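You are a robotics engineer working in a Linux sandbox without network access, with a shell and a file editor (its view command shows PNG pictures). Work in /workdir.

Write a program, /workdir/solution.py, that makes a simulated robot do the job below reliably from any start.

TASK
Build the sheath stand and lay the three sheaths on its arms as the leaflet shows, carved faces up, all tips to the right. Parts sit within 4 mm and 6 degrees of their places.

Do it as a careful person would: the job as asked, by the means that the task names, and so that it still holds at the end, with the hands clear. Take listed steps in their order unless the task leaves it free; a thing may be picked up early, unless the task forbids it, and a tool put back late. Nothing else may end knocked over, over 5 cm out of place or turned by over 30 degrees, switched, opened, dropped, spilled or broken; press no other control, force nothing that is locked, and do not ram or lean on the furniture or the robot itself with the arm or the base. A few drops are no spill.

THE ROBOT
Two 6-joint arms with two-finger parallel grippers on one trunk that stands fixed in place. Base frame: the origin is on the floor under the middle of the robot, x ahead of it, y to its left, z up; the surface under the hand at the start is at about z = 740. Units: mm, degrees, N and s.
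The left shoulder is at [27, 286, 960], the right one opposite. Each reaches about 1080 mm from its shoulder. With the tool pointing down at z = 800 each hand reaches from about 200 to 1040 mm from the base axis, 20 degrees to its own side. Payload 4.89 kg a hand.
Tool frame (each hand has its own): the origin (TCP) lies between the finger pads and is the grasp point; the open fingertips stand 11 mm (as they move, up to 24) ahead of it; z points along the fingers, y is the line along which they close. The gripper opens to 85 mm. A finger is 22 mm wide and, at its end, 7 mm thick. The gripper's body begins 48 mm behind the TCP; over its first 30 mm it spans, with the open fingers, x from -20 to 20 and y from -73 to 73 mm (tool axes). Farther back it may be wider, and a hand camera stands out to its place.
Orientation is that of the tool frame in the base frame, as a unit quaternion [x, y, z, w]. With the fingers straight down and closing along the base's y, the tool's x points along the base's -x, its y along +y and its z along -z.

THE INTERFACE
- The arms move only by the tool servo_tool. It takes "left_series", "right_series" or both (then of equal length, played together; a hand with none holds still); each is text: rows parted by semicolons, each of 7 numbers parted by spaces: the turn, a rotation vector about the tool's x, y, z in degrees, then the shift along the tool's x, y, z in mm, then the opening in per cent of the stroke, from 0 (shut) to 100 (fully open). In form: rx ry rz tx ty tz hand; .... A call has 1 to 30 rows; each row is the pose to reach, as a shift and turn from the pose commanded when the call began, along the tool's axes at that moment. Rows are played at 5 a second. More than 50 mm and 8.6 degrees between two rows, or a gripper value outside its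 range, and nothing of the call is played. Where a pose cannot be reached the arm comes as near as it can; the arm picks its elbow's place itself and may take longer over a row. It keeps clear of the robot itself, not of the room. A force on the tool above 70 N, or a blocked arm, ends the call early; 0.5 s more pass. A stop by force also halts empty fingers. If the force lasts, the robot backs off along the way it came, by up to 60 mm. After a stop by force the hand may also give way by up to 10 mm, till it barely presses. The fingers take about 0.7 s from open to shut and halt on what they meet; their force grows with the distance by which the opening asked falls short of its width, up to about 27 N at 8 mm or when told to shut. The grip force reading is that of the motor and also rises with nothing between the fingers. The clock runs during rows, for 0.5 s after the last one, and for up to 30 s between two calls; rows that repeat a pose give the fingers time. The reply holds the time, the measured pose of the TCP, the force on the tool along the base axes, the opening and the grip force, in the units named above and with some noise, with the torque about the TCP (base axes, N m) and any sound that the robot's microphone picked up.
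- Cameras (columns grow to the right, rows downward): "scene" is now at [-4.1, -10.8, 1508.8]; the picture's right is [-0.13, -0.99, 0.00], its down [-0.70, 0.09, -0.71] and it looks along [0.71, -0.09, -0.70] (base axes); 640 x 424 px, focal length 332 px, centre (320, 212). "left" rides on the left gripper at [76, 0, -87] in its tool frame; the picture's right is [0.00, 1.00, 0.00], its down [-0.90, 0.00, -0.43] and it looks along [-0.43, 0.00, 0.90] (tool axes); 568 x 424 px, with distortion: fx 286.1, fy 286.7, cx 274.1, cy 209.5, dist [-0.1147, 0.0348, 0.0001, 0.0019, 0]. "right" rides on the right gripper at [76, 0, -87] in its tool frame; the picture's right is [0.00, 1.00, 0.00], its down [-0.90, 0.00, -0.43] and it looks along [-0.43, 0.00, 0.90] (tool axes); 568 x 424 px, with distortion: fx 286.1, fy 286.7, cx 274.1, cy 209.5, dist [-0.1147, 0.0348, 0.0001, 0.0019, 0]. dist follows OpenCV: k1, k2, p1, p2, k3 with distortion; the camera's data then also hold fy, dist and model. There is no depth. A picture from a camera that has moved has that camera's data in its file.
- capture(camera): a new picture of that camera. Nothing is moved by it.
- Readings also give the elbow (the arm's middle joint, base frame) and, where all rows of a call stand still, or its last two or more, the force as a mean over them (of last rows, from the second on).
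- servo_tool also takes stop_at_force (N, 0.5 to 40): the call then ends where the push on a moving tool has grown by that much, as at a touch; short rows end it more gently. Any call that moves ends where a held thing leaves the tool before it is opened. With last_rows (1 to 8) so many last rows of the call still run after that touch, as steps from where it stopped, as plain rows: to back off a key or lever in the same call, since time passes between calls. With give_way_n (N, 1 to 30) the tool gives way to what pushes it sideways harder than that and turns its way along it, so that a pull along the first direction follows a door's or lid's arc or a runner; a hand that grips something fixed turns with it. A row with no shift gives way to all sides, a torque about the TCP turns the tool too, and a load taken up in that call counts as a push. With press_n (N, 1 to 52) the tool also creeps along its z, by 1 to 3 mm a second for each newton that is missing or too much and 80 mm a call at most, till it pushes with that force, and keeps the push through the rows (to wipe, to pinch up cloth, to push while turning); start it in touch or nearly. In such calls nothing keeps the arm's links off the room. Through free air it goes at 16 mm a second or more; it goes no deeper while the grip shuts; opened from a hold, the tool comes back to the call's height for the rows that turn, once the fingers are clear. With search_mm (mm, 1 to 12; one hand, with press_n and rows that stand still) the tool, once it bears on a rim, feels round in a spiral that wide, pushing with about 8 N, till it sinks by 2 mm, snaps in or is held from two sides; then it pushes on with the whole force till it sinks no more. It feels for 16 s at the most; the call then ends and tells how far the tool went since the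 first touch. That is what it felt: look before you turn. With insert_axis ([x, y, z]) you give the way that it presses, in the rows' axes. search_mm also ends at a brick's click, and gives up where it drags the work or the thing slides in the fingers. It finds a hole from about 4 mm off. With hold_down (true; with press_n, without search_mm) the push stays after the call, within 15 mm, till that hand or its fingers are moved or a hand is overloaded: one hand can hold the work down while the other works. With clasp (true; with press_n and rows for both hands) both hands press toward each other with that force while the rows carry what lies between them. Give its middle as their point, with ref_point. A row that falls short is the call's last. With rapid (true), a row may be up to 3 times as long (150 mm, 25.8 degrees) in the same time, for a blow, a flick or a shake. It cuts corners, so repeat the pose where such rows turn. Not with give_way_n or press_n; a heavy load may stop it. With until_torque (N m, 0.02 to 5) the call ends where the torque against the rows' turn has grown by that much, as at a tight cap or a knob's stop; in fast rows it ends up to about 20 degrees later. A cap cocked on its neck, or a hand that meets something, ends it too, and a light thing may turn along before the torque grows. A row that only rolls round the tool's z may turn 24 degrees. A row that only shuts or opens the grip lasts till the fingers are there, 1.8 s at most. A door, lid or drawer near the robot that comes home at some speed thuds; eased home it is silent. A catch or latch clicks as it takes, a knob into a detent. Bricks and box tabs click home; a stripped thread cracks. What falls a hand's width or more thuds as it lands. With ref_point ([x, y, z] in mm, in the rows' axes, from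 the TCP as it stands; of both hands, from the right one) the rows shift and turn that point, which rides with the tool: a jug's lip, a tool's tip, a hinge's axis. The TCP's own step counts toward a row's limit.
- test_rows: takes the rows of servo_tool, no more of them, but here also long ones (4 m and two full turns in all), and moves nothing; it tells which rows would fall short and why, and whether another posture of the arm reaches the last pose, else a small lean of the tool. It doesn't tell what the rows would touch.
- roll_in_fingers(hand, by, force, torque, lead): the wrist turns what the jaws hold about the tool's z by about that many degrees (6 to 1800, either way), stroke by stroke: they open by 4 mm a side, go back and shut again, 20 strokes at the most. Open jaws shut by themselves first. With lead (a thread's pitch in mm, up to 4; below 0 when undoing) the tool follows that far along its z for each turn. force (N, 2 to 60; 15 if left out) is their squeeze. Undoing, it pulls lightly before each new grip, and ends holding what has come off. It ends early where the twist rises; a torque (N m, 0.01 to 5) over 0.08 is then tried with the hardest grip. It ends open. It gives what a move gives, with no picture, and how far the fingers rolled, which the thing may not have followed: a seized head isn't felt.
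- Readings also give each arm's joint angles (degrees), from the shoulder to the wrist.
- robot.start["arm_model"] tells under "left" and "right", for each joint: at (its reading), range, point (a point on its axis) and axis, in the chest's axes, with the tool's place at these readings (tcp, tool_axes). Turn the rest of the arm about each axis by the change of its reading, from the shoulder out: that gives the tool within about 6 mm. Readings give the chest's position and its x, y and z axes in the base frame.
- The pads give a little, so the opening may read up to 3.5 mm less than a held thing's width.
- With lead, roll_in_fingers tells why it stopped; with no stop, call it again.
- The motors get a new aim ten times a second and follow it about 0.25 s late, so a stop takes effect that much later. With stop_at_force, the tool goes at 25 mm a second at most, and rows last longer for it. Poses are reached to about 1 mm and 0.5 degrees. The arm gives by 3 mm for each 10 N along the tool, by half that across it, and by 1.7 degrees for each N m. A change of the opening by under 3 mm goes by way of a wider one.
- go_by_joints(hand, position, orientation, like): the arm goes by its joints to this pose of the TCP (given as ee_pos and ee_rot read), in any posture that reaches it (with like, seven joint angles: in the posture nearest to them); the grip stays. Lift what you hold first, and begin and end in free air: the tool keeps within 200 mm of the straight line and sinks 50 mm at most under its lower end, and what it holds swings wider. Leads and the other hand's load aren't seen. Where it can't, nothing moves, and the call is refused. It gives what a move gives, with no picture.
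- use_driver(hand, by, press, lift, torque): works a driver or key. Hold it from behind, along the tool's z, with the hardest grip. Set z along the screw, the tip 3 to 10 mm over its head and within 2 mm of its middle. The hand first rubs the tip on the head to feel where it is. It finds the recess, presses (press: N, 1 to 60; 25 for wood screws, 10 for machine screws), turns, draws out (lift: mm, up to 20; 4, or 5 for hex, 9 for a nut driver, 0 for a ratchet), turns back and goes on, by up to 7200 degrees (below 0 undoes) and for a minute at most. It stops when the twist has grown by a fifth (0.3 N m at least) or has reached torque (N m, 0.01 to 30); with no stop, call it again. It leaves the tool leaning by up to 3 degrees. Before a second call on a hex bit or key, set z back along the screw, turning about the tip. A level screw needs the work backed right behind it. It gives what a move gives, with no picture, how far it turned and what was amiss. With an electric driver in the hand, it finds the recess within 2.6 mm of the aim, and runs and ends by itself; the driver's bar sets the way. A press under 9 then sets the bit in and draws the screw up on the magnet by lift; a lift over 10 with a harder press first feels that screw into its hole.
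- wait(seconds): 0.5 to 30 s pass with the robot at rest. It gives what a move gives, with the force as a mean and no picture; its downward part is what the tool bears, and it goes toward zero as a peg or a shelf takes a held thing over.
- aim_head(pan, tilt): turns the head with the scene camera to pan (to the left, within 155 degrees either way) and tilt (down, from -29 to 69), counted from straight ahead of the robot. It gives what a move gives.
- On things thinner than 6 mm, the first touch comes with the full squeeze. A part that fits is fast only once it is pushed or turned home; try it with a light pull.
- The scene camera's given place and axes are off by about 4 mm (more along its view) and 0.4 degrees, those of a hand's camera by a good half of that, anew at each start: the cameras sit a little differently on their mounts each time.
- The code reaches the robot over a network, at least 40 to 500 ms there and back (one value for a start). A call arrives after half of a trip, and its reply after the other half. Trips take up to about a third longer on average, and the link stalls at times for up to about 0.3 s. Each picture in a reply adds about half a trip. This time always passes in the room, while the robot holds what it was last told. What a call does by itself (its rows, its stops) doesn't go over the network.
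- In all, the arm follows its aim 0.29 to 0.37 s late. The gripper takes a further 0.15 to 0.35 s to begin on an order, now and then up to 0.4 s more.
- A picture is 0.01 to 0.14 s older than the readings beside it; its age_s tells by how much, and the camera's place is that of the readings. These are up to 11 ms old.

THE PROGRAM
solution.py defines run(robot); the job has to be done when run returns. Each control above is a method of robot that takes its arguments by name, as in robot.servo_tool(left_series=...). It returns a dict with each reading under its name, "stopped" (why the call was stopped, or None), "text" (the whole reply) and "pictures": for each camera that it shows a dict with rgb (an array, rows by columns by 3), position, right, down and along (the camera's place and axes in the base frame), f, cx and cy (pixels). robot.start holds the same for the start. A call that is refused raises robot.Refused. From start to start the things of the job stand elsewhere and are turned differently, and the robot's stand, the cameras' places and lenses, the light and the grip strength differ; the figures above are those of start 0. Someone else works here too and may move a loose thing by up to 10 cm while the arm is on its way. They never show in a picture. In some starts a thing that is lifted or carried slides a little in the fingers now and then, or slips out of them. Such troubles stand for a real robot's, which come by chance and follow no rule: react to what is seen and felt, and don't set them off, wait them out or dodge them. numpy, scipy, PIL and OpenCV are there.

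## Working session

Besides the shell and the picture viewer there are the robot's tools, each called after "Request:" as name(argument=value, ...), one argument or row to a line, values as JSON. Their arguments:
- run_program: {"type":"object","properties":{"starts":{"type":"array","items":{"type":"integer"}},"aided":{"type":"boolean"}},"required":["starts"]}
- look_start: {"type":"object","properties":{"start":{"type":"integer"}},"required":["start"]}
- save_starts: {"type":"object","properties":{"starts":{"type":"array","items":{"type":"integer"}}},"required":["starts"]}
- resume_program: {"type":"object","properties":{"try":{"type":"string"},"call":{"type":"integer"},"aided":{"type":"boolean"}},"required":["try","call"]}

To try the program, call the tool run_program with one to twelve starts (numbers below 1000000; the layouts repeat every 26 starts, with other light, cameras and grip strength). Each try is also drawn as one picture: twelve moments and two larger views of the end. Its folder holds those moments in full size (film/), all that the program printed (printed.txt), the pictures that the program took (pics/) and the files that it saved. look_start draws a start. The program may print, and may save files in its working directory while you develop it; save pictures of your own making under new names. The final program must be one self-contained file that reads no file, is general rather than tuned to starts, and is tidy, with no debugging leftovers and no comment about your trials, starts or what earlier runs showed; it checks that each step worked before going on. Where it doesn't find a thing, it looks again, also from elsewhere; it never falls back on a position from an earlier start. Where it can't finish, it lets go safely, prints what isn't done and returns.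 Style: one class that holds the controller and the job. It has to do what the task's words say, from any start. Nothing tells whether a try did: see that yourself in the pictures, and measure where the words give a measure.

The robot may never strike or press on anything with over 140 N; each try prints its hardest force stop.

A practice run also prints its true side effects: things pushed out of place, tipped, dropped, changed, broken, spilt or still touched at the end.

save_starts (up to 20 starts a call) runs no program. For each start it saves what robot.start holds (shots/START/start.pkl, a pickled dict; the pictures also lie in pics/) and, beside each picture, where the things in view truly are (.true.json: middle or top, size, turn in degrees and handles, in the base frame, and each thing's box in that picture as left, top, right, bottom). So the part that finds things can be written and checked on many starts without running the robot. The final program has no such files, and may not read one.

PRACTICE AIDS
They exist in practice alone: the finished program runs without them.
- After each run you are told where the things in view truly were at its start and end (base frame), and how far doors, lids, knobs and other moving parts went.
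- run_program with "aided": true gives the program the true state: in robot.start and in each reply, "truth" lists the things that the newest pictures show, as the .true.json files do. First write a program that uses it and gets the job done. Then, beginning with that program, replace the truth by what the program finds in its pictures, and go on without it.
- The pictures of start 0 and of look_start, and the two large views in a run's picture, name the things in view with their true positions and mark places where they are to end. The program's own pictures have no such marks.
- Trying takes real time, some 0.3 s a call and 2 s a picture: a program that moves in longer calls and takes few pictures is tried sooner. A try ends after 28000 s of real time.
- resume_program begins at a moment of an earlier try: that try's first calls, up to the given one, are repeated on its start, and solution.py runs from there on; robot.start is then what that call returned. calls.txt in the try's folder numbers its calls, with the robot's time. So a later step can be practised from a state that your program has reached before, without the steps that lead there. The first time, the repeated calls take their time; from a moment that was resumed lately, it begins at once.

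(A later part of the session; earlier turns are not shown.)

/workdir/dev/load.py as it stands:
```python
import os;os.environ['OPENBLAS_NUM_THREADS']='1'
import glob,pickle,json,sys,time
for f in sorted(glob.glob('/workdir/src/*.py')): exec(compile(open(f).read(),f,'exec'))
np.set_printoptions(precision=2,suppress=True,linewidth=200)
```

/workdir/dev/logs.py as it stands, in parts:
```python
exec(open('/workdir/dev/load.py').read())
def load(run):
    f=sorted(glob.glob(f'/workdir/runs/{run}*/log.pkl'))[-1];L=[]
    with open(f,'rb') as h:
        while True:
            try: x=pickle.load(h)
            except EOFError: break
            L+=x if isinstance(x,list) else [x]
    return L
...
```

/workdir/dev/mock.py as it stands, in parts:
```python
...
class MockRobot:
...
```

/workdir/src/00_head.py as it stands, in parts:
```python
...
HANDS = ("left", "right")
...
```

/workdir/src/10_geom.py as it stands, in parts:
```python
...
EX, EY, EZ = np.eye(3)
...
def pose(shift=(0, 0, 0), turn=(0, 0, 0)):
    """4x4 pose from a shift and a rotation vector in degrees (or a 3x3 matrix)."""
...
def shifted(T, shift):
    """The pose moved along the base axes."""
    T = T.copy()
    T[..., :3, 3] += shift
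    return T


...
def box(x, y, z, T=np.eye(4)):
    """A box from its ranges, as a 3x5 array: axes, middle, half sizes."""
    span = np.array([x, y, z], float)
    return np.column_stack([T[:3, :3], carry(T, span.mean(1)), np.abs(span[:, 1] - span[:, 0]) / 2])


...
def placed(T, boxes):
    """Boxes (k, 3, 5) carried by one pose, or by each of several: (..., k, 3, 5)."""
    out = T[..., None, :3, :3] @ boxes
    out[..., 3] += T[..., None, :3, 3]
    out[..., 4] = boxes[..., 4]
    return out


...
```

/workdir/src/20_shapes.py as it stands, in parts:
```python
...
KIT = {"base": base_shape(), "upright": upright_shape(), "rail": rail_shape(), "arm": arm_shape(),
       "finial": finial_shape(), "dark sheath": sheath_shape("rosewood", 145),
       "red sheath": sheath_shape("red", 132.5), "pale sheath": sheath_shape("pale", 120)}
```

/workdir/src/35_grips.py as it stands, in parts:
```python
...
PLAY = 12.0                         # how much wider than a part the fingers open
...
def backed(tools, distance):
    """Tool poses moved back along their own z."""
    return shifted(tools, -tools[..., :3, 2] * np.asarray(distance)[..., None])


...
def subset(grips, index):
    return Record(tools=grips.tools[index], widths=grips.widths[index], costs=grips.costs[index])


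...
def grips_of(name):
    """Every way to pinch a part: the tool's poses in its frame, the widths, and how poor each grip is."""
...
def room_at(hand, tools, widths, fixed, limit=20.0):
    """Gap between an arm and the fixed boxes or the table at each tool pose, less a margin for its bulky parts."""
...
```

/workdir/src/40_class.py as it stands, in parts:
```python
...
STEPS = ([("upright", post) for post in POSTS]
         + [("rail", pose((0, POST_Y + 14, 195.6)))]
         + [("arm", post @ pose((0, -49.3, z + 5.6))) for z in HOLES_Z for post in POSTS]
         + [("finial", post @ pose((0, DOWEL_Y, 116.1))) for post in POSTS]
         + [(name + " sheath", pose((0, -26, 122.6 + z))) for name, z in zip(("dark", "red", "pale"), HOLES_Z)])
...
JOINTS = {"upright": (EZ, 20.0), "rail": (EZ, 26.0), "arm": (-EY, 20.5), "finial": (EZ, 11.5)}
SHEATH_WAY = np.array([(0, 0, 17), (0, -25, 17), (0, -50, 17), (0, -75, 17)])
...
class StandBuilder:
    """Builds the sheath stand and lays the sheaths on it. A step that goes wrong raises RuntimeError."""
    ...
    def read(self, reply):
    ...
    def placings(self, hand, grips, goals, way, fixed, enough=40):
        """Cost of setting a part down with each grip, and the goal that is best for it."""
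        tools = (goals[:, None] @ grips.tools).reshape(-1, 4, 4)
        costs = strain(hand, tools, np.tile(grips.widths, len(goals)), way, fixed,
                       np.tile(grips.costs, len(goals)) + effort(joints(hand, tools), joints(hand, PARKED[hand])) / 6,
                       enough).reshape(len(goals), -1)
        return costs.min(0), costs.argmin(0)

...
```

Request:
resume_program(
  try="012_start2",
  call=244,
  aided=true,
)

```text
start 2: the program ran to its end; ended at 896 s after 277 calls; force stops 0; side effects: none; picture: runs/014_start2/film.png
truly, at the start (base frame, mm): stand base middle [896.0, -27.0, 754.0], turned -93.0 degrees; stand upright middle [739.0, 219.0, 750.0], turned 97.0 degrees; brass finial middle [1004.0, 246.0, 755.0], turned 167.0 degrees; stand arm middle [646.0, 144.0, 751.0], turned -73.0 degrees; stand arm middle [760.0, 131.0, 751.0], turned -100.0 degrees; stand arm middle [759.0, 74.0, 751.0], turned -105.0 degrees; stand upright middle [755.0, 344.0, 750.0], turned 100.0 degrees; brass finial middle [940.0, 220.0, 755.0], turned 13.0 degrees; stand arm middle [712.0, 9.0, 751.0], turned -69.0 degrees; stand arm middle [745.0, -85.0, 751.0], turned -79.0 degrees; stand arm middle [720.0, -156.0, 751.0], turned 63.0 degrees; stand rail middle [720.0, 494.0, 753.0], turned -37.0 degrees; dark finished sheath middle [951.0, -389.0, 750.0], turned -3.0 degrees; red finished sheath middle [761.0, -226.0, 750.0], turned -176.0 degrees; pale finished sheath middle [855.0, -316.0, 750.0], turned 180.0 degrees
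truly, at the end (base frame, mm): stand base middle [896.0, -26.0, 754.0], turned -93.0 degrees; stand upright middle [928.0, 47.0, 861.0], turned -93.0 degrees; brass finial middle [1004.0, 246.0, 755.0], turned 167.0 degrees; stand arm middle [646.0, 144.0, 751.0], turned -73.0 degrees; stand arm middle [760.0, 131.0, 751.0], turned -100.0 degrees; stand arm middle [879.0, 49.0, 928.0], turned -93.0 degrees; stand upright middle [920.0, -103.0, 861.0], turned -93.0 degrees; brass finial middle [916.0, 48.0, 978.0], turned -48.0 degrees; stand arm middle [712.0, 9.0, 751.0], turned -69.0 degrees; stand arm middle [878.0, 49.0, 818.0], turned -93.0 degrees; stand arm middle [720.0, -156.0, 751.0], turned 63.0 degrees; stand rail middle [938.0, -28.0, 950.0], turned 87.0 degrees; dark finished sheath middle [951.0, -389.0, 750.0], turned -3.0 degrees; red finished sheath middle [761.0, -226.0, 750.0], turned -176.0 degrees; pale finished sheath middle [855.0, -316.0, 750.0], turned 180.0 degrees; stand leaflet middle [1133.0, -19.0, 873.0], turned -81.0 degrees
 1.37 -14.63   0.46] free dF [-0.02 -0.68  0.13] 772.0
   after [0.68 0.8  0.7  0.68 0.51] [  1.28 -17.75   0.05] [ 0.53 -0.4   0.48] host [array([-0.63,  3.22,  0.01, -0.31,  0.19,  0.13])]
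 align [0.65 0.79 0.71 0.66 0.74] hold [ 0.14 -0.   -0.07] [0.04 0.13 0.07] seat [ 0.   -3.02 -0.29] [ 0.32 -0.2   0.05]
PROBE arm [0. 0. 0.] from [ -0.02 -23.06  -0.76] [-0.05  0.26 -0.06] to [ 0.3  1.1 -0.5] free dF [ 0.13 -0.05  0.13] 792.5
   after [0.67 0.8  0.71 0.66 0.73] [ 0.05  1.02 -0.49] [-0.09  0.22 -0.48] host [array([-0.34,  0.53, -0.  ,  0.02,  0.01,  0.61])]
   truth stand arm [879.0, 49.0, 928.0] -93.0 2 mine [877.89  48.99 929.46] [  0.06  -0.09 -93.28]
   truth stand base [896.0, -26.0, 754.0] -93.0 0 mine [895.16 -27.19 753.93] [  0.06  -0.09 -93.28]
 align [0.44 0.7  0.44 0.47 0.74] hold [-0.8  -0.01  0.14] [ 0.   11.87 -0.  ] seat [-0.23  1.54  0.03] [-0.01 -0.14  0.46]
PROBE finial [1 0 0] from [ 0.93  0.14 14.32] [-0.13 -0.19  0.22] to [0.63 0.11 5.32] free dF [-0.27 -0.52 -0.03] 833.4
   after [0.47 0.73 0.28 0.46 0.79] [-0.03  0.2   5.49] [1.3  0.46 0.1 ] host [array([ 0.37,  1.6 ,  0.07, -0.27,  0.19,  0.58])]
 align [0.48 0.74 0.34 0.48 0.75] hold [ 0.68 -0.02  0.32] [ 0.01 -6.53 -0.01] seat [-0.9  -0.49 -0.02] [ 0.15 -0.02 -0.01]
PROBE finial [-1.8  0.   0. ] from [-2.11  0.28 14.02] [-0.45 -0.2   0.12] to [-1.92  0.37  4.12] free dF [ 0.06 -0.02  0.26] 849.4
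   after [0.51 0.68 0.41 0.5  0.82] [-0.51  0.34  5.06] [1.52 1.27 0.39] host [array([-0.87,  1.49,  0.06, -0.34, -0.21,  0.29])]
 align [0.49 0.72 0.41 0.5  0.77] hold [ 0.24  0.06 -0.38] [ 0.    1.62 -0.  ] seat [ 0.63 -0.6  -0.02] [-0.05  0.23 -0.11]
PROBE finial [ 0.  -1.8  0. ] from [-0.1  -1.27 14.13] [ 0.14 -0.15  0.04] to [-0.27 -1.89  4.13] free dF [-0.41  0.16 -0.23] 871.0
   after [0.51 0.68 0.4  0.51 0.8 ] [-0.06 -0.11  4.12] [ 2.76  1.15 -0.08] host [array([-0.47,  0.51,  0.09,  0.02,  0.03,  0.31])]
 align [0.51 0.72 0.41 0.5  0.76] hold [ 0.91 -0.01 -0.65] [ 0.01  3.28 -0.01] seat [-0.18  0.85  0.03] [-0.01 -0.15 -0.04]
PROBE finial [0. 0. 0.] from [-0.08 -0.46 14.28] [ 0.01  0.09 -0.1 ] to [-0.31  0.    1.58] STOP dF [0.03 0.02 0.64] 888.9
   after [0.53 0.72 0.38 0.52 0.79] [0.15 0.74 1.63] [ 3.56  2.13 -0.14] host [array([-0.56,  1.06,  0.12, -0.21, -0.  ,  0.31])]
   truth brass finial [916.0, 48.0, 978.0] -48.0 0 mine [915.06  46.88 977.03] [   0.12   -0.06 -153.28]
   truth stand base [896.0, -26.0, 754.0] -93.0 0 mine [895.16 -27.19 753.93] [  0.06  -0.09 -93.28]
```

```bash
cd /workdir; cut -c1-200 runs/014_start2/printed.txt | head -75
```

```text
 align [0.76 0.67 0.3  0.76 0.62 0.7 ] hold [ 1.14  0.09 -1.76] [ 0.11 -0.07 -0.22] seat [ 1.04 -0.55  0.02] [ 0.    0.   -0.11]
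PROBE rail [0 0 0] from [-0.26  0.02 28.6 ] [ 0.1   0.26 -0.3 ] to [-0.07  0.09 12.75] STOP dF [-0.06  0.36  0.73] 486.8
   after [0.76 0.61 0.32 0.77 0.64 0.75] [-0.27 -0.01 12.97] [ 0.16  0.05 -0.25] host [array([ 1.07, -0.35,  0.02,  0.1 ,  0.06,  0.18]), array([ 1.26, -0.94,  0.  , -0.03, -0.05,  0.53])]
 align [0.77 0.55 0.41 0.77 0.63 0.72] hold [0.11 0.05 0.04] [ 0.12 -0.01  0.01] seat [ 0.05 -0.06  0.02] [0.   0.   0.03]
PROBE rail [0 1 0] from [-0.26  0.99 28.06] [0.23 0.02 0.13] to [-0.13  0.39  7.56] free dF [ 0.18  0.18 -0.4 ] 507.8
   after [0.82 0.65 0.31 0.83 0.63 0.72] [-0.11  0.58  7.3 ] [0.38 0.11 0.13] host [array([ 1.16, -0.5 ,  0.04,  0.12,  0.09,  0.02]), array([ 1.47, -0.97,  0.07, -0.06, -0.07,  0.49])]
 align [0.75 0.61 0.35 0.77 0.63 0.71] hold [ 0.25 -0.28  0.12] [ 0.01  0.05 -0.09] seat [ 0.06  0.04 -0.  ] [ 0.    0.   -0.02]
PROBE rail [ 0 -1  0] from [ 0.08 -0.71 28.9 ] [ 0.31 -0.11  0.1 ] to [ 0.31 -1.31 12.9 ] STOP dF [0.11 0.2  0.54] 528.8
   after [0.79 0.63 0.32 0.8  0.62 0.74] [-0.17 -1.45 12.82] [ 0.42 -0.05  0.23] host [array([ 1.26, -0.62,  0.05,  0.12,  0.07, -0.  ]), array([ 1.31, -1.19,  0.04, -0.09, -0.09,  0.71])]
 align [0.75 0.61 0.36 0.75 0.62 0.72] hold [0.12 0.05 0.12] [0.09 0.1  0.02] seat [-0.08  0.04  0.02] [ 0.    0.   -0.01]
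PROBE rail [0. 0. 0.] from [-0.16 -0.17 28.67] [ 0.09  0.11 -0.26] to [-0.14  0.55 -0.07] free dF [0.46 0.23 3.1 ] 545.2
   after [0.76 0.65 0.31 0.77 0.62 0.72] [0.01 0.39 0.07] [ 0.07  0.06 -0.27] host [array([ 1.21, -0.35,  0.07,  0.11,  0.05, -0.03]), array([ 1.44, -1.03,  0.04, -0.1 , -0.09,  0.59])]
   truth stand rail [938.0, -29.0, 950.0] 87.0 0 mine [937.72 -27.81 949.57] [ -0.01  -0.04 -93.32]
   truth stand base [896.0, -26.0, 754.0] -93.0 0 mine [895.87 -25.49 753.96] [ -0.01  -0.04 -93.32]
 align [0.69 0.66 0.51 0.68 0.77] hold [-1.69 -0.03  1.3 ] [0.   0.06 0.03] seat [ 2.03  0.91 -0.06] [ 0.08 -0.03  0.35]
PROBE arm [0 0 0] from [ -0.12 -22.83   0.16] [ 0.13  0.17 -0.19] to [ -0.49 -14.78   0.02] free dF [-0.24  0.13 -0.73] 588.8
   after [0.72 0.71 0.54 0.74 0.78] [ -1.3  -13.77  -0.35] [ 0.08  0.19 -0.68] host [array([ 0.79, -0.09, -0.01,  0.03, -0.02,  0.76])]
 align [0.7  0.72 0.52 0.7  0.84] hold [ 0.    0.1  -0.25] [-0.08  0.01 -0.08] seat [-1.01  0.58 -0.02] [ 0.03 -0.01 -0.09]
PROBE arm [1 0 0] from [  0.97 -23.4    0.04] [ 0.16 -0.21  0.12] to [  0.05 -18.34  -0.36] STOP dF [-0.49 -0.06 -0.15] 601.4
   after [0.76 0.7  0.54 0.77 0.78] [ -0.44 -18.25  -0.32] [ 0.32 -0.31 -0.3 ] host [array([ 0.82,  0.19, -0.01, -0.06,  0.09,  1.03])]
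 align [0.65 0.72 0.52 0.66 0.82] hold [0.02 0.14 0.04] [-0.02 -0.01 -0.03] seat [-0.49  0.26 -0.08] [ 0.11 -0.13 -0.06]
PROBE arm [0 0 1] from [  0.38 -22.96   1.35] [-0.26 -0.15  0.26] to [  0.2  -19.27   0.74] STOP dF [-0.43 -0.36 -0.31] 617.9
   after [0.78 0.71 0.55 0.79 0.79] [ -0.38 -19.     0.71] [-0.24 -0.26  0.35] host [array([ 0.91,  0.23, -0.01, -0.03,  0.05,  0.81])]
 align [0.7  0.65 0.51 0.7  0.84] hold [-0.06  0.08  0.15] [-0.03 -0.14  0.01] seat [-0.7   0.37 -0.08] [ 0.1  -0.08 -0.2 ]
PROBE arm [ 0  0 -1] from [ -0.46 -22.99  -1.46] [-0.09 -0.29  0.07] to [ -0.4  -18.68  -1.06] STOP dF [-0.02 -0.2   0.01] 635.8
   after [0.76 0.7  0.54 0.78 0.8 ] [  0.06 -18.93  -1.35] [-0.23 -0.26  0.07] host [array([ 0.18,  0.83,  0.01,  0.06, -0.05,  0.53])]
 align [0.65 0.76 0.52 0.66 0.84] hold [ 0.24  0.02 -0.37] [-0.03 -0.   -0.11] seat [-0.04 -0.07 -0.01] [0.   0.02 0.01]
PROBE arm [0.  0.  1.7] from [ -0.32 -23.06   1.51] [ 0.13 -0.14  0.08] to [  0.26 -19.27   2.17] STOP dF [-0.17 -0.7  -0.48] 649.6
   after [0.7  0.76 0.55 0.73 0.8 ] [ -0.19 -19.9    2.43] [ 0.62 -0.53  0.01] host [array([ 0.7 ,  1.88, -0.  , -0.34,  0.31,  0.57])]
 align [0.69 0.75 0.5  0.7  0.83] hold [-0.01  0.14  0.16] [0.01 0.09 0.02] seat [-0.3  -0.96 -0.34] [ 0.41 -0.35 -0.12]
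PROBE arm [ 0.   0.  -1.7] from [  0.12 -23.    -1.19] [0.12 0.38 0.21] to [  0.11 -19.29  -1.59] STOP dF [-0.2  -0.01  0.3 ] 663.5
   after [0.69 0.76 0.51 0.75 0.8 ] [  0.47 -19.19  -1.71] [0.21 0.38 0.1 ] host [array([ 0.05,  0.69, -0.01,  0.07, -0.01,  0.55])]
 align [0.67 0.79 0.52 0.69 0.84] hold [ 0.26 -0.12 -0.52] [-0.06  0.04 -0.08] seat [-0.15  0.08  0.01] [ 0.   -0.03 -0.03]
PROBE arm [1.7 0.  0. ] from [  1.72 -22.84  -0.12] [0.05 0.44 0.22] to [  1.77 -20.28  -0.67] STOP dF [-0.13 -0.2  -0.08] 677.0
   after [0.73 0.74 0.54 0.75 0.8 ] [  1.65 -20.06  -0.55] [0.32 0.43 0.11] host [array([ 0.21,  0.73,  0.01,  0.06, -0.03,  0.53])]
 align [0.71 0.69 0.51 0.71 0.83] hold [0.44 0.08 0.18] [-0.03  0.31 -0.06] seat [-0.01 -0.14 -0.04] [ 0.02  0.01 -0.02]
PROBE arm [0. 0. 0.] from [ -0.26 -23.56   0.33] [-0.11 -0.09 -0.25] to [-0.17  0.48 -0.19] free dF [ 0.01 -0.25 -0.81] 692.3
   after [0.77 0.81 0.51 0.78 0.76] [-1.16  1.49 -0.05] [-0.09 -0.09 -0.46] host [array([ 1.06, -0.37, -0.01,  0.  ,  0.01,  0.85])]
   truth stand arm [879.0, 49.0, 818.0] -93.0 2 mine [878.51  49.18 819.49] [  0.02  -0.06 -93.24]
   truth stand base [896.0, -26.0, 754.0] -93.0 0 mine [895.59 -26.93 753.94] [  0.02  -0.06 -93.24]
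 align [0.63 0.76 0.71 0.63 0.78] hold [-0.34  0.04  0.31] [ 0.    0.25 -0.01] seat [0.35 1.05 0.03] [-0.03 -0.02  0.52]
PROBE arm [0 0 0] from [ -0.25 -22.82   0.43] [-0.   -0.16 -0.16] to [  0.81 -14.29  -0.09] free dF [-0.6  -0.23 -1.02] 727.0
   after [0.66 0.79 0.72 0.67 0.72] [  0.16 -13.93  -0.22] [ 0.29 -0.4  -0.11] host [array([ 0.15,  0.99, -0.01, -0.09,  0.21,  0.52])]
 align [0.65 0.82 0.69 0.66 0.76] hold [0.29 0.05 0.06] [ 0.01  0.01 -0.08] seat [-0.86 -0.4  -0.03] [ 0.06 -0.23 -0.24]
PROBE arm [0 0 1] from [  0.14 -22.77   1.66] [0.09 0.16 0.13] to [ -0.11 -14.92   0.44] free dF [-0.08 -0.04 -1.  ] 740.2
   after [0.68 0.81 0.73 0.69 0.71] [  0.02 -16.86   0.82] [ 0.99 -0.08 -0.08] host [array([-0.3 ,  2.43,  0.03, -0.48,  0.18,  0.27])]
 align [0.64 0.81 0.7  0.64 0.75] hold [0.39 0.06 0.64] [ 0.04  0.37 -0.07] seat [-0.28 -2.71 -0.46] [ 0.49 -0.17 -0.  ]
PROBE arm [ 0  0 -1] from [  0.48 -23.49  -1.75] [-0.33  0.14 -0.  ] to [ -0.37 -15.58  -0.24] STOP dF [ 0.14 -0.45  0.09] 753.4
   after [0.66 0.82 0.71 0.67 0.71] [ -0.36 -17.96  -0.52] [ 0.1  -0.05 -0.07] host [array([-0.69,  2.45,  0.02, -0.42,  0.2 ,  0.36])]
 align [0.65 0.78 0.72 0.65 0.75] hold [-0.17  0.02 -0.51] [0.01 0.02 0.02] seat [-0.2  -2.41 -0.4 ] [ 0.43 -0.2  -0.01]
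PROBE arm [2.5 0.  0. ] from [  1.85 -23.02   0.77] [ 0.12 -0.21  0.23] to [  1.37 -14.63   0.46] free dF [-0.02 -0.68  0.13] 772.0
   after [0.68 0.8  0.7  0.68 0.51] [  1.28 -17.75   0.05] [ 0.53 -0.4   0.48] host [array([-0.63,  3.22,  0.01, -0.31,  0.19,  0.13])]
 align [0.65 0.79 0.71 0.66 0.74] hold [ 0.14 -0.   -0.07] [0.04 0.13 0.07] seat [ 0.   -3.02 -0.29] [ 0.32 -0.2   0.05]
PROBE arm [0. 0. 0.] from [ -0.02 -23.06  -0.76] [-0.05  0.26 -0.06] to [ 0.3  1.1 -0.5] free dF [ 0.13 -0.05  0.13] 792.5
   after [0.67 0.8  0.71 0.66 0.73] [ 0.05  1.02 -0.49] [-0.09  0.22 -0.48] host [array([-0.34,  0.53, -0.  ,  0.02,  0.01,  0.61])]
   truth stand arm [879.0, 49.0, 928.0] -93.0 2 mine [877.89  48.99 929.46] [  0.06  -0.09 -93.28]
   truth stand base [896.0, -26.0, 754.0] -93.0 0 mine [895.16 -27.19 753.93] [  0.06  -0.09 -93.28]
 align [0.44 0.7  0.44 0.47 0.74] hold [-0.8  -0.01  0.14] [ 0.   11.87 -0.  ] seat [-0.23  1.54  0.03] [-0.01 -0.14  0.46]
PROBE finial [1 0 0] from [ 0.93  0.14 14.32] [-0.13 -0.19  0.22] to [0.63 0.11 5.32] free dF [-0.27 -0.52 -0.03] 833.4
   after [0.47 0.73 0.28 0.46 0.79] [-0.03  0.2   5.49] [1.3  0.46 0.1 ] host [array([ 0.37,  1.6 ,  0.07, -0.27,  0.19,  0.58])]
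 align [0.48 0.74 0.34 0.48 0.75] hold [ 0.68 -0.02  0.32] [ 0.01 -6.53 -0.01] seat [-0.9  -0.49 -0.02] [ 0.15 -0.02 -0.01]
PROBE finial [-1.8  0.   0. ] from [-2.11  0.28 14.02] [-0.45 -0.2   0.12] to [-1.92  0.37  4.12] free dF [ 0.06 -0.02  0.26] 849.4
   after [0.51 0.68 0.41 0.5  0.82] [-0.51  0.34  5.06] [1.52 1.27 0.39] host [array([-0.87,  1.49,  0.06, -0.34, -0.21,  0.29])]
 align [0.49 0.72 0.41 0.5  0.77] hold [ 0.24  0.06 -0.38] [ 0.    1.62 -0.  ] seat [ 0.63 -0.6  -0.02] [-0.05  0.23 -0.11]
PROBE finial [ 0.  -1.8  0. ] from [-0.1  -1.27 14.13] [ 0.14 -0.15  0.04] to [-0.27 -1.89  4.13] free dF [-0.41  0.16 -0.23] 871.0
   after [0.51 0.68 0.4  0.51 0.8 ] [-0.06 -0.11  4.12] [ 2.76  1.15 -0.08] host [array([-0.47,  0.51,  0.09,  0.02,  0.03,  0.31])]
 align [0.51 0.72 0.41 0.5  0.76] hold [ 0.91 -0.01 -0.65] [ 0.01  3.28 -0.01] seat [-0.18  0.85  0.03] [-0.01 -0.15 -0.04]
PROBE finial [0. 0. 0.] from [-0.08 -0.46 14.28] [ 0.01  0.09 -0.1 ] to [-0.31  0.    1.58] STOP dF [0.03 0.02 0.64] 888.9
   after [0.53 0.72 0.38 0.52 0.79] [0.15 0.74 1.63] [ 3.56  2.13 -0.14] host [array([-0.56,  1.06,  0.12, -0.21, -0.  ,  0.31])]
   truth brass finial [916.0, 48.0, 978.0] -48.0 0 mine [915.06  46.88 977.03] [   0.12   -0.06 -153.28]
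   truth stand base [896.0, -26.0, 754.0] -93.0 0 mine [895.16 -27.19 753.93] [  0.06  -0.09 -93.28]
```

```bash
cd /workdir
cat > dev/t.py <<'EOF'
exec(open('/workdir/dev/load.py').read())
exec(open('/workdir/dev/mock.py').read())
b=StandBuilder(MockRobot(2))
room=np.array([box((-8,8),(-218,218),(0,305),pose((1075,0,740))@pose(turn=EY*27))])
def way(name): 
    if 'sheath' in name: return SHEATH_WAY
    a,d=JOINTS[name];return np.array([a*d,a*(d+20)])
X=[int(a) for a in sys.argv[1:]]
for x in X:
  for y,yaw in ((0,-90),(120,-90),(-120,-90),(0,-60),(0,-120),(100,-60),(100,-120),(0,-40)):
    B=pose((x,y,754),EZ*yaw);room[0,0,3]=max(1075,x+100)+69;fixed=np.concatenate([room,placed(B,KIT['base'].boxes)]);out=[]
    for k,(name,seat) in enumerate(STEPS):
        if k in(0,1,2,3,4,7,9,10,11,12,13):
            g=grips_of(name);goals=B@seat@KIT[name].twins[:2 if name=='rail' else 1];w=way(name)@B[:3,:3].T
            above=g.tools[:,2,2]<-.6 if name!='upright' else abs(g.tools[:,0,2])>.6
            if name!='upright': above&=abs(g.tools[:,2,1])<.1
            s=''
            for h in HANDS:
                c=b.placings(h,subset(g,above),goals,w,fixed,5)[0].min()
                if np.isfinite(c): s+=h[0].upper()
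                else: s+=h[0] if np.isfinite(b.placings(h,g,goals,w,fixed,5)[0].min()) else '-'
            out.append(name[:3]+':'+s)
        fixed=np.concatenate([fixed,placed(B@seat,KIT[name].boxes)])
    print(x,y,yaw,*out,flush=True)
EOF
(time python3 dev/t.py 760 840 920 > v/m1.txt) 2>&1 | grep real & python3 dev/t.py 800 880 960 1000 > v/m2.txt; wait; sort -n -s -k1,1 v/m1.txt v/m2.txt
```

```text
real	0m57.387s
760 0 -90 upr:LR upr:lR rai:LR arm:LR arm:LR arm:LR fin:Lr fin:lR dar:LR red:L- pal:LR
760 120 -90 upr:LR upr:lR rai:LR arm:LR arm:LR arm:LR fin:Lr fin:Lr dar:LR red:L- pal:LR
760 -120 -90 upr:LR upr:lR rai:LR arm:LR arm:LR arm:LR fin:lR fin:lR dar:LR red:LR pal:LR
760 0 -60 upr:LR upr:-r rai:LR arm:LR arm:LR arm:LR fin:LR fin:lR dar:LR red:LR pal:LR
760 0 -120 upr:lR upr:lR rai:LR arm:LR arm:LR arm:LR fin:Lr fin:LR dar:LR red:L- pal:LR
760 100 -60 upr:LR upr:-r rai:Lr arm:LR arm:LR arm:LR fin:Lr fin:Lr dar:LR red:L- pal:LR
760 100 -120 upr:lR upr:lR rai:LR arm:LR arm:LR arm:LR fin:L- fin:LR dar:LR red:L- pal:LR
760 0 -40 upr:Lr upr:-r rai:LR arm:LR arm:LR arm:LR fin:LR fin:-R dar:LR red:LR pal:LR
800 0 -90 upr:LR upr:lR rai:LR arm:LR arm:LR arm:LR fin:Lr fin:lR dar:LR red:L- pal:LR
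800 120 -90 upr:LR upr:lR rai:LR arm:LR arm:LR arm:LR fin:Lr fin:Lr dar:LR red:L- pal:LR
800 -120 -90 upr:LR upr:lR rai:LR arm:LR arm:LR arm:LR fin:lR fin:lR dar:LR red:L- pal:LR
800 0 -60 upr:Lr upr:-r rai:Lr arm:LR arm:LR arm:LR fin:Lr fin:lr dar:LR red:LR pal:LR
800 0 -120 upr:lR upr:lR rai:lR arm:LR arm:LR arm:LR fin:lr fin:lR dar:LR red:L- pal:LR
800 100 -60 upr:Lr upr:-r rai:Lr arm:LR arm:LR arm:LR fin:Lr fin:lr dar:LR red:L- pal:Lr
800 100 -120 upr:lR upr:lR rai:LR arm:LR arm:LR arm:Lr fin:L- fin:LR dar:LR red:L- pal:LR
800 0 -40 upr:Lr upr:-r rai:LR arm:LR arm:-R arm:LR fin:LR fin:-R dar:LR red:LR pal:LR
840 0 -90 upr:LR upr:lR rai:LR arm:LR arm:LR arm:LR fin:lr fin:lr dar:LR red:L- pal:LR
840 120 -90 upr:LR upr:lR rai:LR arm:LR arm:LR arm:LR fin:Lr fin:lr dar:LR red:L- pal:LR
840 -120 -90 upr:LR upr:lR rai:LR arm:LR arm:LR arm:LR fin:lr fin:lR dar:LR red:L- pal:LR
840 0 -60 upr:Lr upr:-r rai:Lr arm:LR arm:LR arm:LR fin:Lr fin:lr dar:LR red:LR pal:LR
840 0 -120 upr:lR upr:lR rai:lR arm:LR arm:LR arm:LR fin:lr fin:lR dar:LR red:-- pal:LR
840 100 -60 upr:Lr upr:-r rai:Lr arm:LR arm:LR arm:LR fin:Lr fin:lr dar:L- red:L- pal:Lr
840 100 -120 upr:lR upr:lR rai:LR arm:L- arm:LR arm:Lr fin:l- fin:lr dar:LR red:L- pal:LR
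840 0 -40 upr:Lr upr:-r rai:LR arm:LR arm:-R arm:LR fin:Lr fin:-R dar:LR red:LR pal:LR
880 0 -90 upr:LR upr:lR rai:LR arm:LR arm:LR arm:LR fin:lr fin:lr dar:LR red:L- pal:LR
880 120 -90 upr:L- upr:lR rai:Lr arm:LR arm:LR arm:LR fin:lr fin:lr dar:LR red:L- pal:Lr
880 -120 -90 upr:LR upr:-R rai:lR arm:LR arm:LR arm:LR fin:lr fin:lr dar:LR red:L- pal:LR
880 0 -60 upr:Lr upr:-r rai:Lr arm:LR arm:LR arm:LR fin:lr fin:lr dar:L- red:L- pal:Lr
880 0 -120 upr:lR upr:lR rai:lR arm:LR arm:LR arm:LR fin:lr fin:lr dar:-R red:-- pal:lR
880 100 -60 upr:Lr upr:-r rai:Lr arm:LR arm:LR arm:LR fin:Lr fin:lr dar:L- red:L- pal:Lr
880 100 -120 upr:lR upr:lR rai:lR arm:L- arm:LR arm:Lr fin:l- fin:lr dar:LR red:-- pal:LR
880 0 -40 upr:Lr upr:-r rai:Lr arm:LR arm:-R arm:LR fin:lr fin:-R dar:LR red:LR pal:LR
920 0 -90 upr:Lr upr:lR rai:lr arm:LR arm:LR arm:LR fin:lr fin:lr dar:LR red:L- pal:LR
920 120 -90 upr:L- upr:lr rai:lr arm:LR arm:LR arm:LR fin:lr fin:lr dar:LR red:L- pal:Lr
920 -120 -90 upr:lR upr:-R rai:lr arm:LR arm:LR arm:LR fin:lr fin:lr dar:LR red:L- pal:lR
920 0 -60 upr:Lr upr:-r rai:Lr arm:LR arm:-R arm:LR fin:lr fin:lr dar:L- red:L- pal:Lr
920 0 -120 upr:lR upr:lR rai:lR arm:L- arm:LR arm:Lr fin:lr fin:lr dar:-R red:-- pal:lR
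920 100 -60 upr:Lr upr:-r rai:Lr arm:LR arm:LR arm:LR fin:lr fin:lr dar:L- red:L- pal:Lr
920 100 -120 upr:l- upr:lR rai:lR arm:L- arm:LR arm:Lr fin:l- fin:lr dar:LR red:-- pal:lR
920 0 -40 upr:Lr upr:-r rai:Lr arm:LR arm:-R arm:LR fin:lr fin:-r dar:LR red:LR pal:LR
960 0 -90 upr:lr upr:lr rai:lr arm:LR arm:LR arm:LR fin:lr fin:lr dar:LR red:L- pal:lr
960 120 -90 upr:l- upr:lr rai:l- arm:L- arm:LR arm:L- fin:l- fin:lr dar:LR red:L- pal:Lr
960 -120 -90 upr:lr upr:-r rai:-r arm:LR arm:-R arm:LR fin:lr fin:-r dar:LR red:L- pal:lr
960 0 -60 upr:Lr upr:-r rai:Lr arm:LR arm:-R arm:LR fin:lr fin:-r dar:L- red:L- pal:Lr
960 0 -120 upr:l- upr:lR rai:lR arm:L- arm:LR arm:Lr fin:l- fin:lr dar:-R red:-- pal:lR
960 100 -60 upr:Lr upr:-r rai:L- arm:LR arm:LR arm:LR fin:lr fin:lr dar:L- red:L- pal:Lr
960 100 -120 upr:l- upr:lR rai:l- arm:L- arm:LR arm:L- fin:l- fin:lr dar:-R red:-- pal:l-
960 0 -40 upr:Lr upr:-r rai:Lr arm:LR arm:-R arm:LR fin:lr fin:-r dar:LR red:LR pal:Lr
1000 0 -90 upr:l- upr:-r rai:lr arm:LR arm:LR arm:LR fin:lr fin:lr dar:-- red:-- pal:lr
1000 120 -90 upr:l- upr:l- rai:l- arm:L- arm:LR arm:L- fin:l- fin:lr dar:-- red:-- pal:lr
1000 -120 -90 upr:-r upr:-r rai:-r arm:LR arm:-R arm:LR fin:lr fin:-r dar:-- red:-- pal:-r
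1000 0 -60 upr:Lr upr:-r rai:l- arm:LR arm:-R arm:LR fin:lr fin:-r dar:L- red:L- pal:lr
1000 0 -120 upr:l- upr:lR rai:-r arm:L- arm:LR arm:L- fin:l- fin:lr dar:-R red:-- pal:lr
1000 100 -60 upr:L- upr:-- rai:l- arm:LR arm:-R arm:LR fin:l- fin:l- dar:L- red:L- pal:Lr
1000 100 -120 upr:l- upr:lR rai:l- arm:L- arm:L- arm:L- fin:l- fin:lr dar:-R red:-- pal:l-
1000 0 -40 upr:Lr upr:-- rai:Lr arm:-R arm:-R arm:lR fin:lr fin:-r dar:LR red:L- pal:lr
```

```bash
cd /workdir && cat > dev/t.py <<'EOF'
exec(open('/workdir/dev/load.py').read())
exec(open('/workdir/dev/mock.py').read())
b=StandBuilder(MockRobot(2))
for x,y,yaw in ((880,0,-90),(840,0,-120)):
  B=pose((x,y,754),EZ*yaw)
  for k in (11,12,13):
    name,seat=STEPS[k]
    fixed=np.concatenate([placed(B,KIT['base'].boxes)]+[placed(B@s,KIT[n].boxes) for n,s in STEPS[:k]])
    g=grips_of(name);w=SHEATH_WAY@B[:3,:3].T
    for roll in (0,-7,-10):
      goal=B@seat@pose((0,0,20*np.sin(np.radians(-roll))),EX*roll)
      for h in HANDS:
        c=b.placings(h,g,goal[None],w,fixed,500)[0];o=np.argsort(c)[:min(3,np.isfinite(c).sum())]
        def gap(i):
            T=goal@g.tools[i];return min(room_at(h,backed(shifted(T,s),bk)[None],[g.widths[i]+e],fixed)[0] for s,bk,e in [(0,0,PLAY),(0,20,PLAY),(0,40,PLAY),(w[0],0,0),(w[1],0,0)])
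        print(yaw,name,roll,h,np.isfinite(c).sum(),*[f'[{c[i]:.1f} x{g.tools[i][0,3]:.0f} z{g.tools[i][:3,2]} gap {gap(i):.1f}]' for i in o])
EOF
python3 dev/t.py
```

```text
-90 dark sheath 0 left 27 [7.9 x-110 z[ 0.5   0.   -0.87] gap 4.5] [8.0 x-120 z[ 0.5   0.   -0.87] gap 14.5] [8.1 x-122 z[ 0.64  0.   -0.77] gap 13.8]
-90 dark sheath 0 right 11 [10.9 x111 z[-0.5   0.   -0.87] gap 5.0] [11.0 x113 z[-0.64  0.   -0.77] gap 4.8] [11.1 x113 z[-0.64  0.   -0.77] gap 4.8]
-90 dark sheath -7 left 19 [8.0 x-110 z[ 0.5   0.   -0.87] gap 4.5] [8.1 x-122 z[ 0.64  0.   -0.77] gap 13.8] [8.1 x-120 z[ 0.5   0.   -0.87] gap 14.5]
-90 dark sheath -7 right 9 [11.0 x111 z[-0.5   0.   -0.87] gap 5.2] [11.1 x113 z[-0.64  0.   -0.77] gap 4.8] [11.1 x113 z[-0.64  0.   -0.77] gap 4.8]
-90 dark sheath -10 left 19 [8.1 x-110 z[ 0.5   0.   -0.87] gap 4.5] [8.1 x-122 z[ 0.64  0.   -0.77] gap 13.8] [8.2 x-120 z[ 0.5   0.   -0.87] gap 14.5]
-90 dark sheath -10 right 9 [11.1 x111 z[-0.5   0.   -0.87] gap 5.2] [11.1 x113 z[-0.64  0.   -0.77] gap 4.8] [11.2 x114 z[-0.77  0.   -0.64] gap 4.8]
-90 red sheath 0 left 18 [7.9 x-119 z[ 0.64  0.   -0.77] gap 10.5] [8.0 x-119 z[ 0.64  0.   -0.77] gap 10.5] [8.0 x-120 z[ 0.77  0.   -0.64] gap 11.3]
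-90 red sheath 0 right 0
-90 red sheath -7 left 67 [2.0 x-15 z[0.17 0.98 0.  ] gap 8.7] [2.1 x-15 z[0.17 0.98 0.  ] gap 8.7] [2.1 x-12 z[0. 1. 0.] gap 9.0]
-90 red sheath -7 right 51 [2.0 x-10 z[-0.17  0.98  0.  ] gap 8.7] [2.1 x-10 z[-0.17  0.98  0.  ] gap 8.7] [2.1 x-12 z[0. 1. 0.] gap 8.9]
-90 red sheath -10 left 71 [1.7 x-15 z[0.17 0.98 0.  ] gap 12.6] [1.7 x-12 z[0. 1. 0.] gap 14.3] [1.8 x-15 z[0.17 0.98 0.  ] gap 12.6]
-90 red sheath -10 right 50 [1.7 x-10 z[-0.17  0.98  0.  ] gap 12.6] [1.7 x-10 z[-0.17  0.98  0.  ] gap 12.6] [1.8 x-12 z[0. 1. 0.] gap 14.3]
-90 pale sheath 0 left 56 [2.7 x-0 z[0. 1. 0.] gap 6.7] [2.7 x-0 z[0. 1. 0.] gap 6.7] [2.7 x-20 z[0. 1. 0.] gap 5.3]
-90 pale sheath 0 right 56 [2.7 x-0 z[0. 1. 0.] gap 6.7] [2.7 x-0 z[0. 1. 0.] gap 6.7] [2.7 x2 z[-0.17  0.98  0.  ] gap 5.3]
-90 pale sheath -7 left 53 [1.9 x-20 z[0. 1. 0.] gap 11.2] [1.9 x-0 z[0. 1. 0.] gap 12.6] [1.9 x-20 z[0. 1. 0.] gap 11.2]
-90 pale sheath -7 right 49 [1.9 x2 z[-0.17  0.98  0.  ] gap 11.2] [1.9 x2 z[-0.17  0.98  0.  ] gap 11.2] [1.9 x-18 z[-0.17  0.98  0.  ] gap 9.8]
-90 pale sheath -10 left 55 [1.7 x-20 z[0. 1. 0.] gap 14.0] [1.8 x-2 z[0.17 0.98 0.  ] gap 12.6] [1.8 x-20 z[0. 1. 0.] gap 14.0]
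-90 pale sheath -10 right 49 [1.7 x2 z[-0.17  0.98  0.  ] gap 14.0] [1.7 x-18 z[-0.17  0.98  0.  ] gap 12.6] [1.7 x2 z[-0.17  0.98  0.  ] gap 14.0]
-120 dark sheath 0 left 10 [10.4 x-109 z[ 0.34  0.   -0.94] gap 3.0] [10.5 x-117 z[ 0.17  0.   -0.98] gap 3.0] [11.8 x111 z[-0.5   0.   -0.87] gap 5.0]
-120 dark sheath 0 right 11 [10.8 x111 z[-0.5   0.   -0.87] gap 5.0] [10.9 x113 z[-0.64  0.   -0.77] gap 4.8] [11.0 x114 z[-0.77  0.   -0.64] gap 4.8]
-120 dark sheath -7 left 0
-120 dark sheath -7 right 9 [10.7 x111 z[-0.5   0.   -0.87] gap 5.2] [10.9 x113 z[-0.64  0.   -0.77] gap 4.8] [11.0 x114 z[-0.77  0.   -0.64] gap 4.8]
-120 dark sheath -10 left 0
-120 dark sheath -10 right 9 [10.7 x111 z[-0.5   0.   -0.87] gap 5.2] [10.9 x113 z[-0.64  0.   -0.77] gap 4.8] [11.0 x114 z[-0.77  0.   -0.64] gap 4.8]
-120 red sheath 0 left 0
-120 red sheath 0 right 0
-120 red sheath -7 left 68 [2.1 x-12 z[0. 1. 0.] gap 9.1] [2.1 x-12 z[0. 1. 0.] gap 9.1] [2.1 x-10 z[-0.17  0.98  0.  ] gap 8.8]
-120 red sheath -7 right 17 [3.1 x-6 z[-0.5   0.87  0.  ] gap 4.2] [3.2 x-6 z[-0.5   0.87  0.  ] gap 4.2] [3.3 x-8 z[-0.34  0.94  0.  ] gap 6.2]
-120 red sheath -10 left 67 [1.7 x-12 z[0. 1. 0.] gap 14.3] [1.7 x-12 z[0. 1. 0.] gap 14.3] [1.7 x-15 z[0.17 0.98 0.  ] gap 12.6]
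-120 red sheath -10 right 16 [2.5 x-6 z[-0.5   0.87  0.  ] gap 6.4] [2.7 x14 z[-0.5   0.87  0.  ] gap 6.4] [2.8 x14 z[-0.5   0.87  0.  ] gap 6.4]
-120 pale sheath 0 left 94 [2.7 x-0 z[0. 1. 0.] gap 6.7] [2.7 x-0 z[0. 1. 0.] gap 6.7] [2.8 x-20 z[0. 1. 0.] gap 5.3]
-120 pale sheath 0 right 50 [2.5 x-8 z[-0.17  0.   -0.98] gap 5.4] [2.5 x2 z[-0.17  0.   -0.98] gap 5.4] [2.6 x12 z[-0.17  0.   -0.98] gap 5.9]
-120 pale sheath -7 left 66 [1.8 x-20 z[0. 1. 0.] gap 11.2] [1.9 x-0 z[0. 1. 0.] gap 12.6] [1.9 x-20 z[0. 1. 0.] gap 11.2]
-120 pale sheath -7 right 25 [3.1 x4 z[-0.34  0.94  0.  ] gap 7.6] [3.1 x4 z[-0.34  0.94  0.  ] gap 7.6] [3.2 x6 z[-0.5   0.87  0.  ] gap 4.2]
-120 pale sheath -10 left 66 [1.6 x-20 z[0. 1. 0.] gap 14.0] [1.7 x-20 z[0. 1. 0.] gap 14.0] [1.7 x-0 z[0. 1. 0.] gap 15.4]
-120 pale sheath -10 right 15 [2.6 x6 z[-0.5   0.87  0.  ] gap 6.4] [2.6 x6 z[-0.5   0.87  0.  ] gap 6.4] [2.7 x4 z[-0.34  0.94  0.  ] gap 10.4]
```

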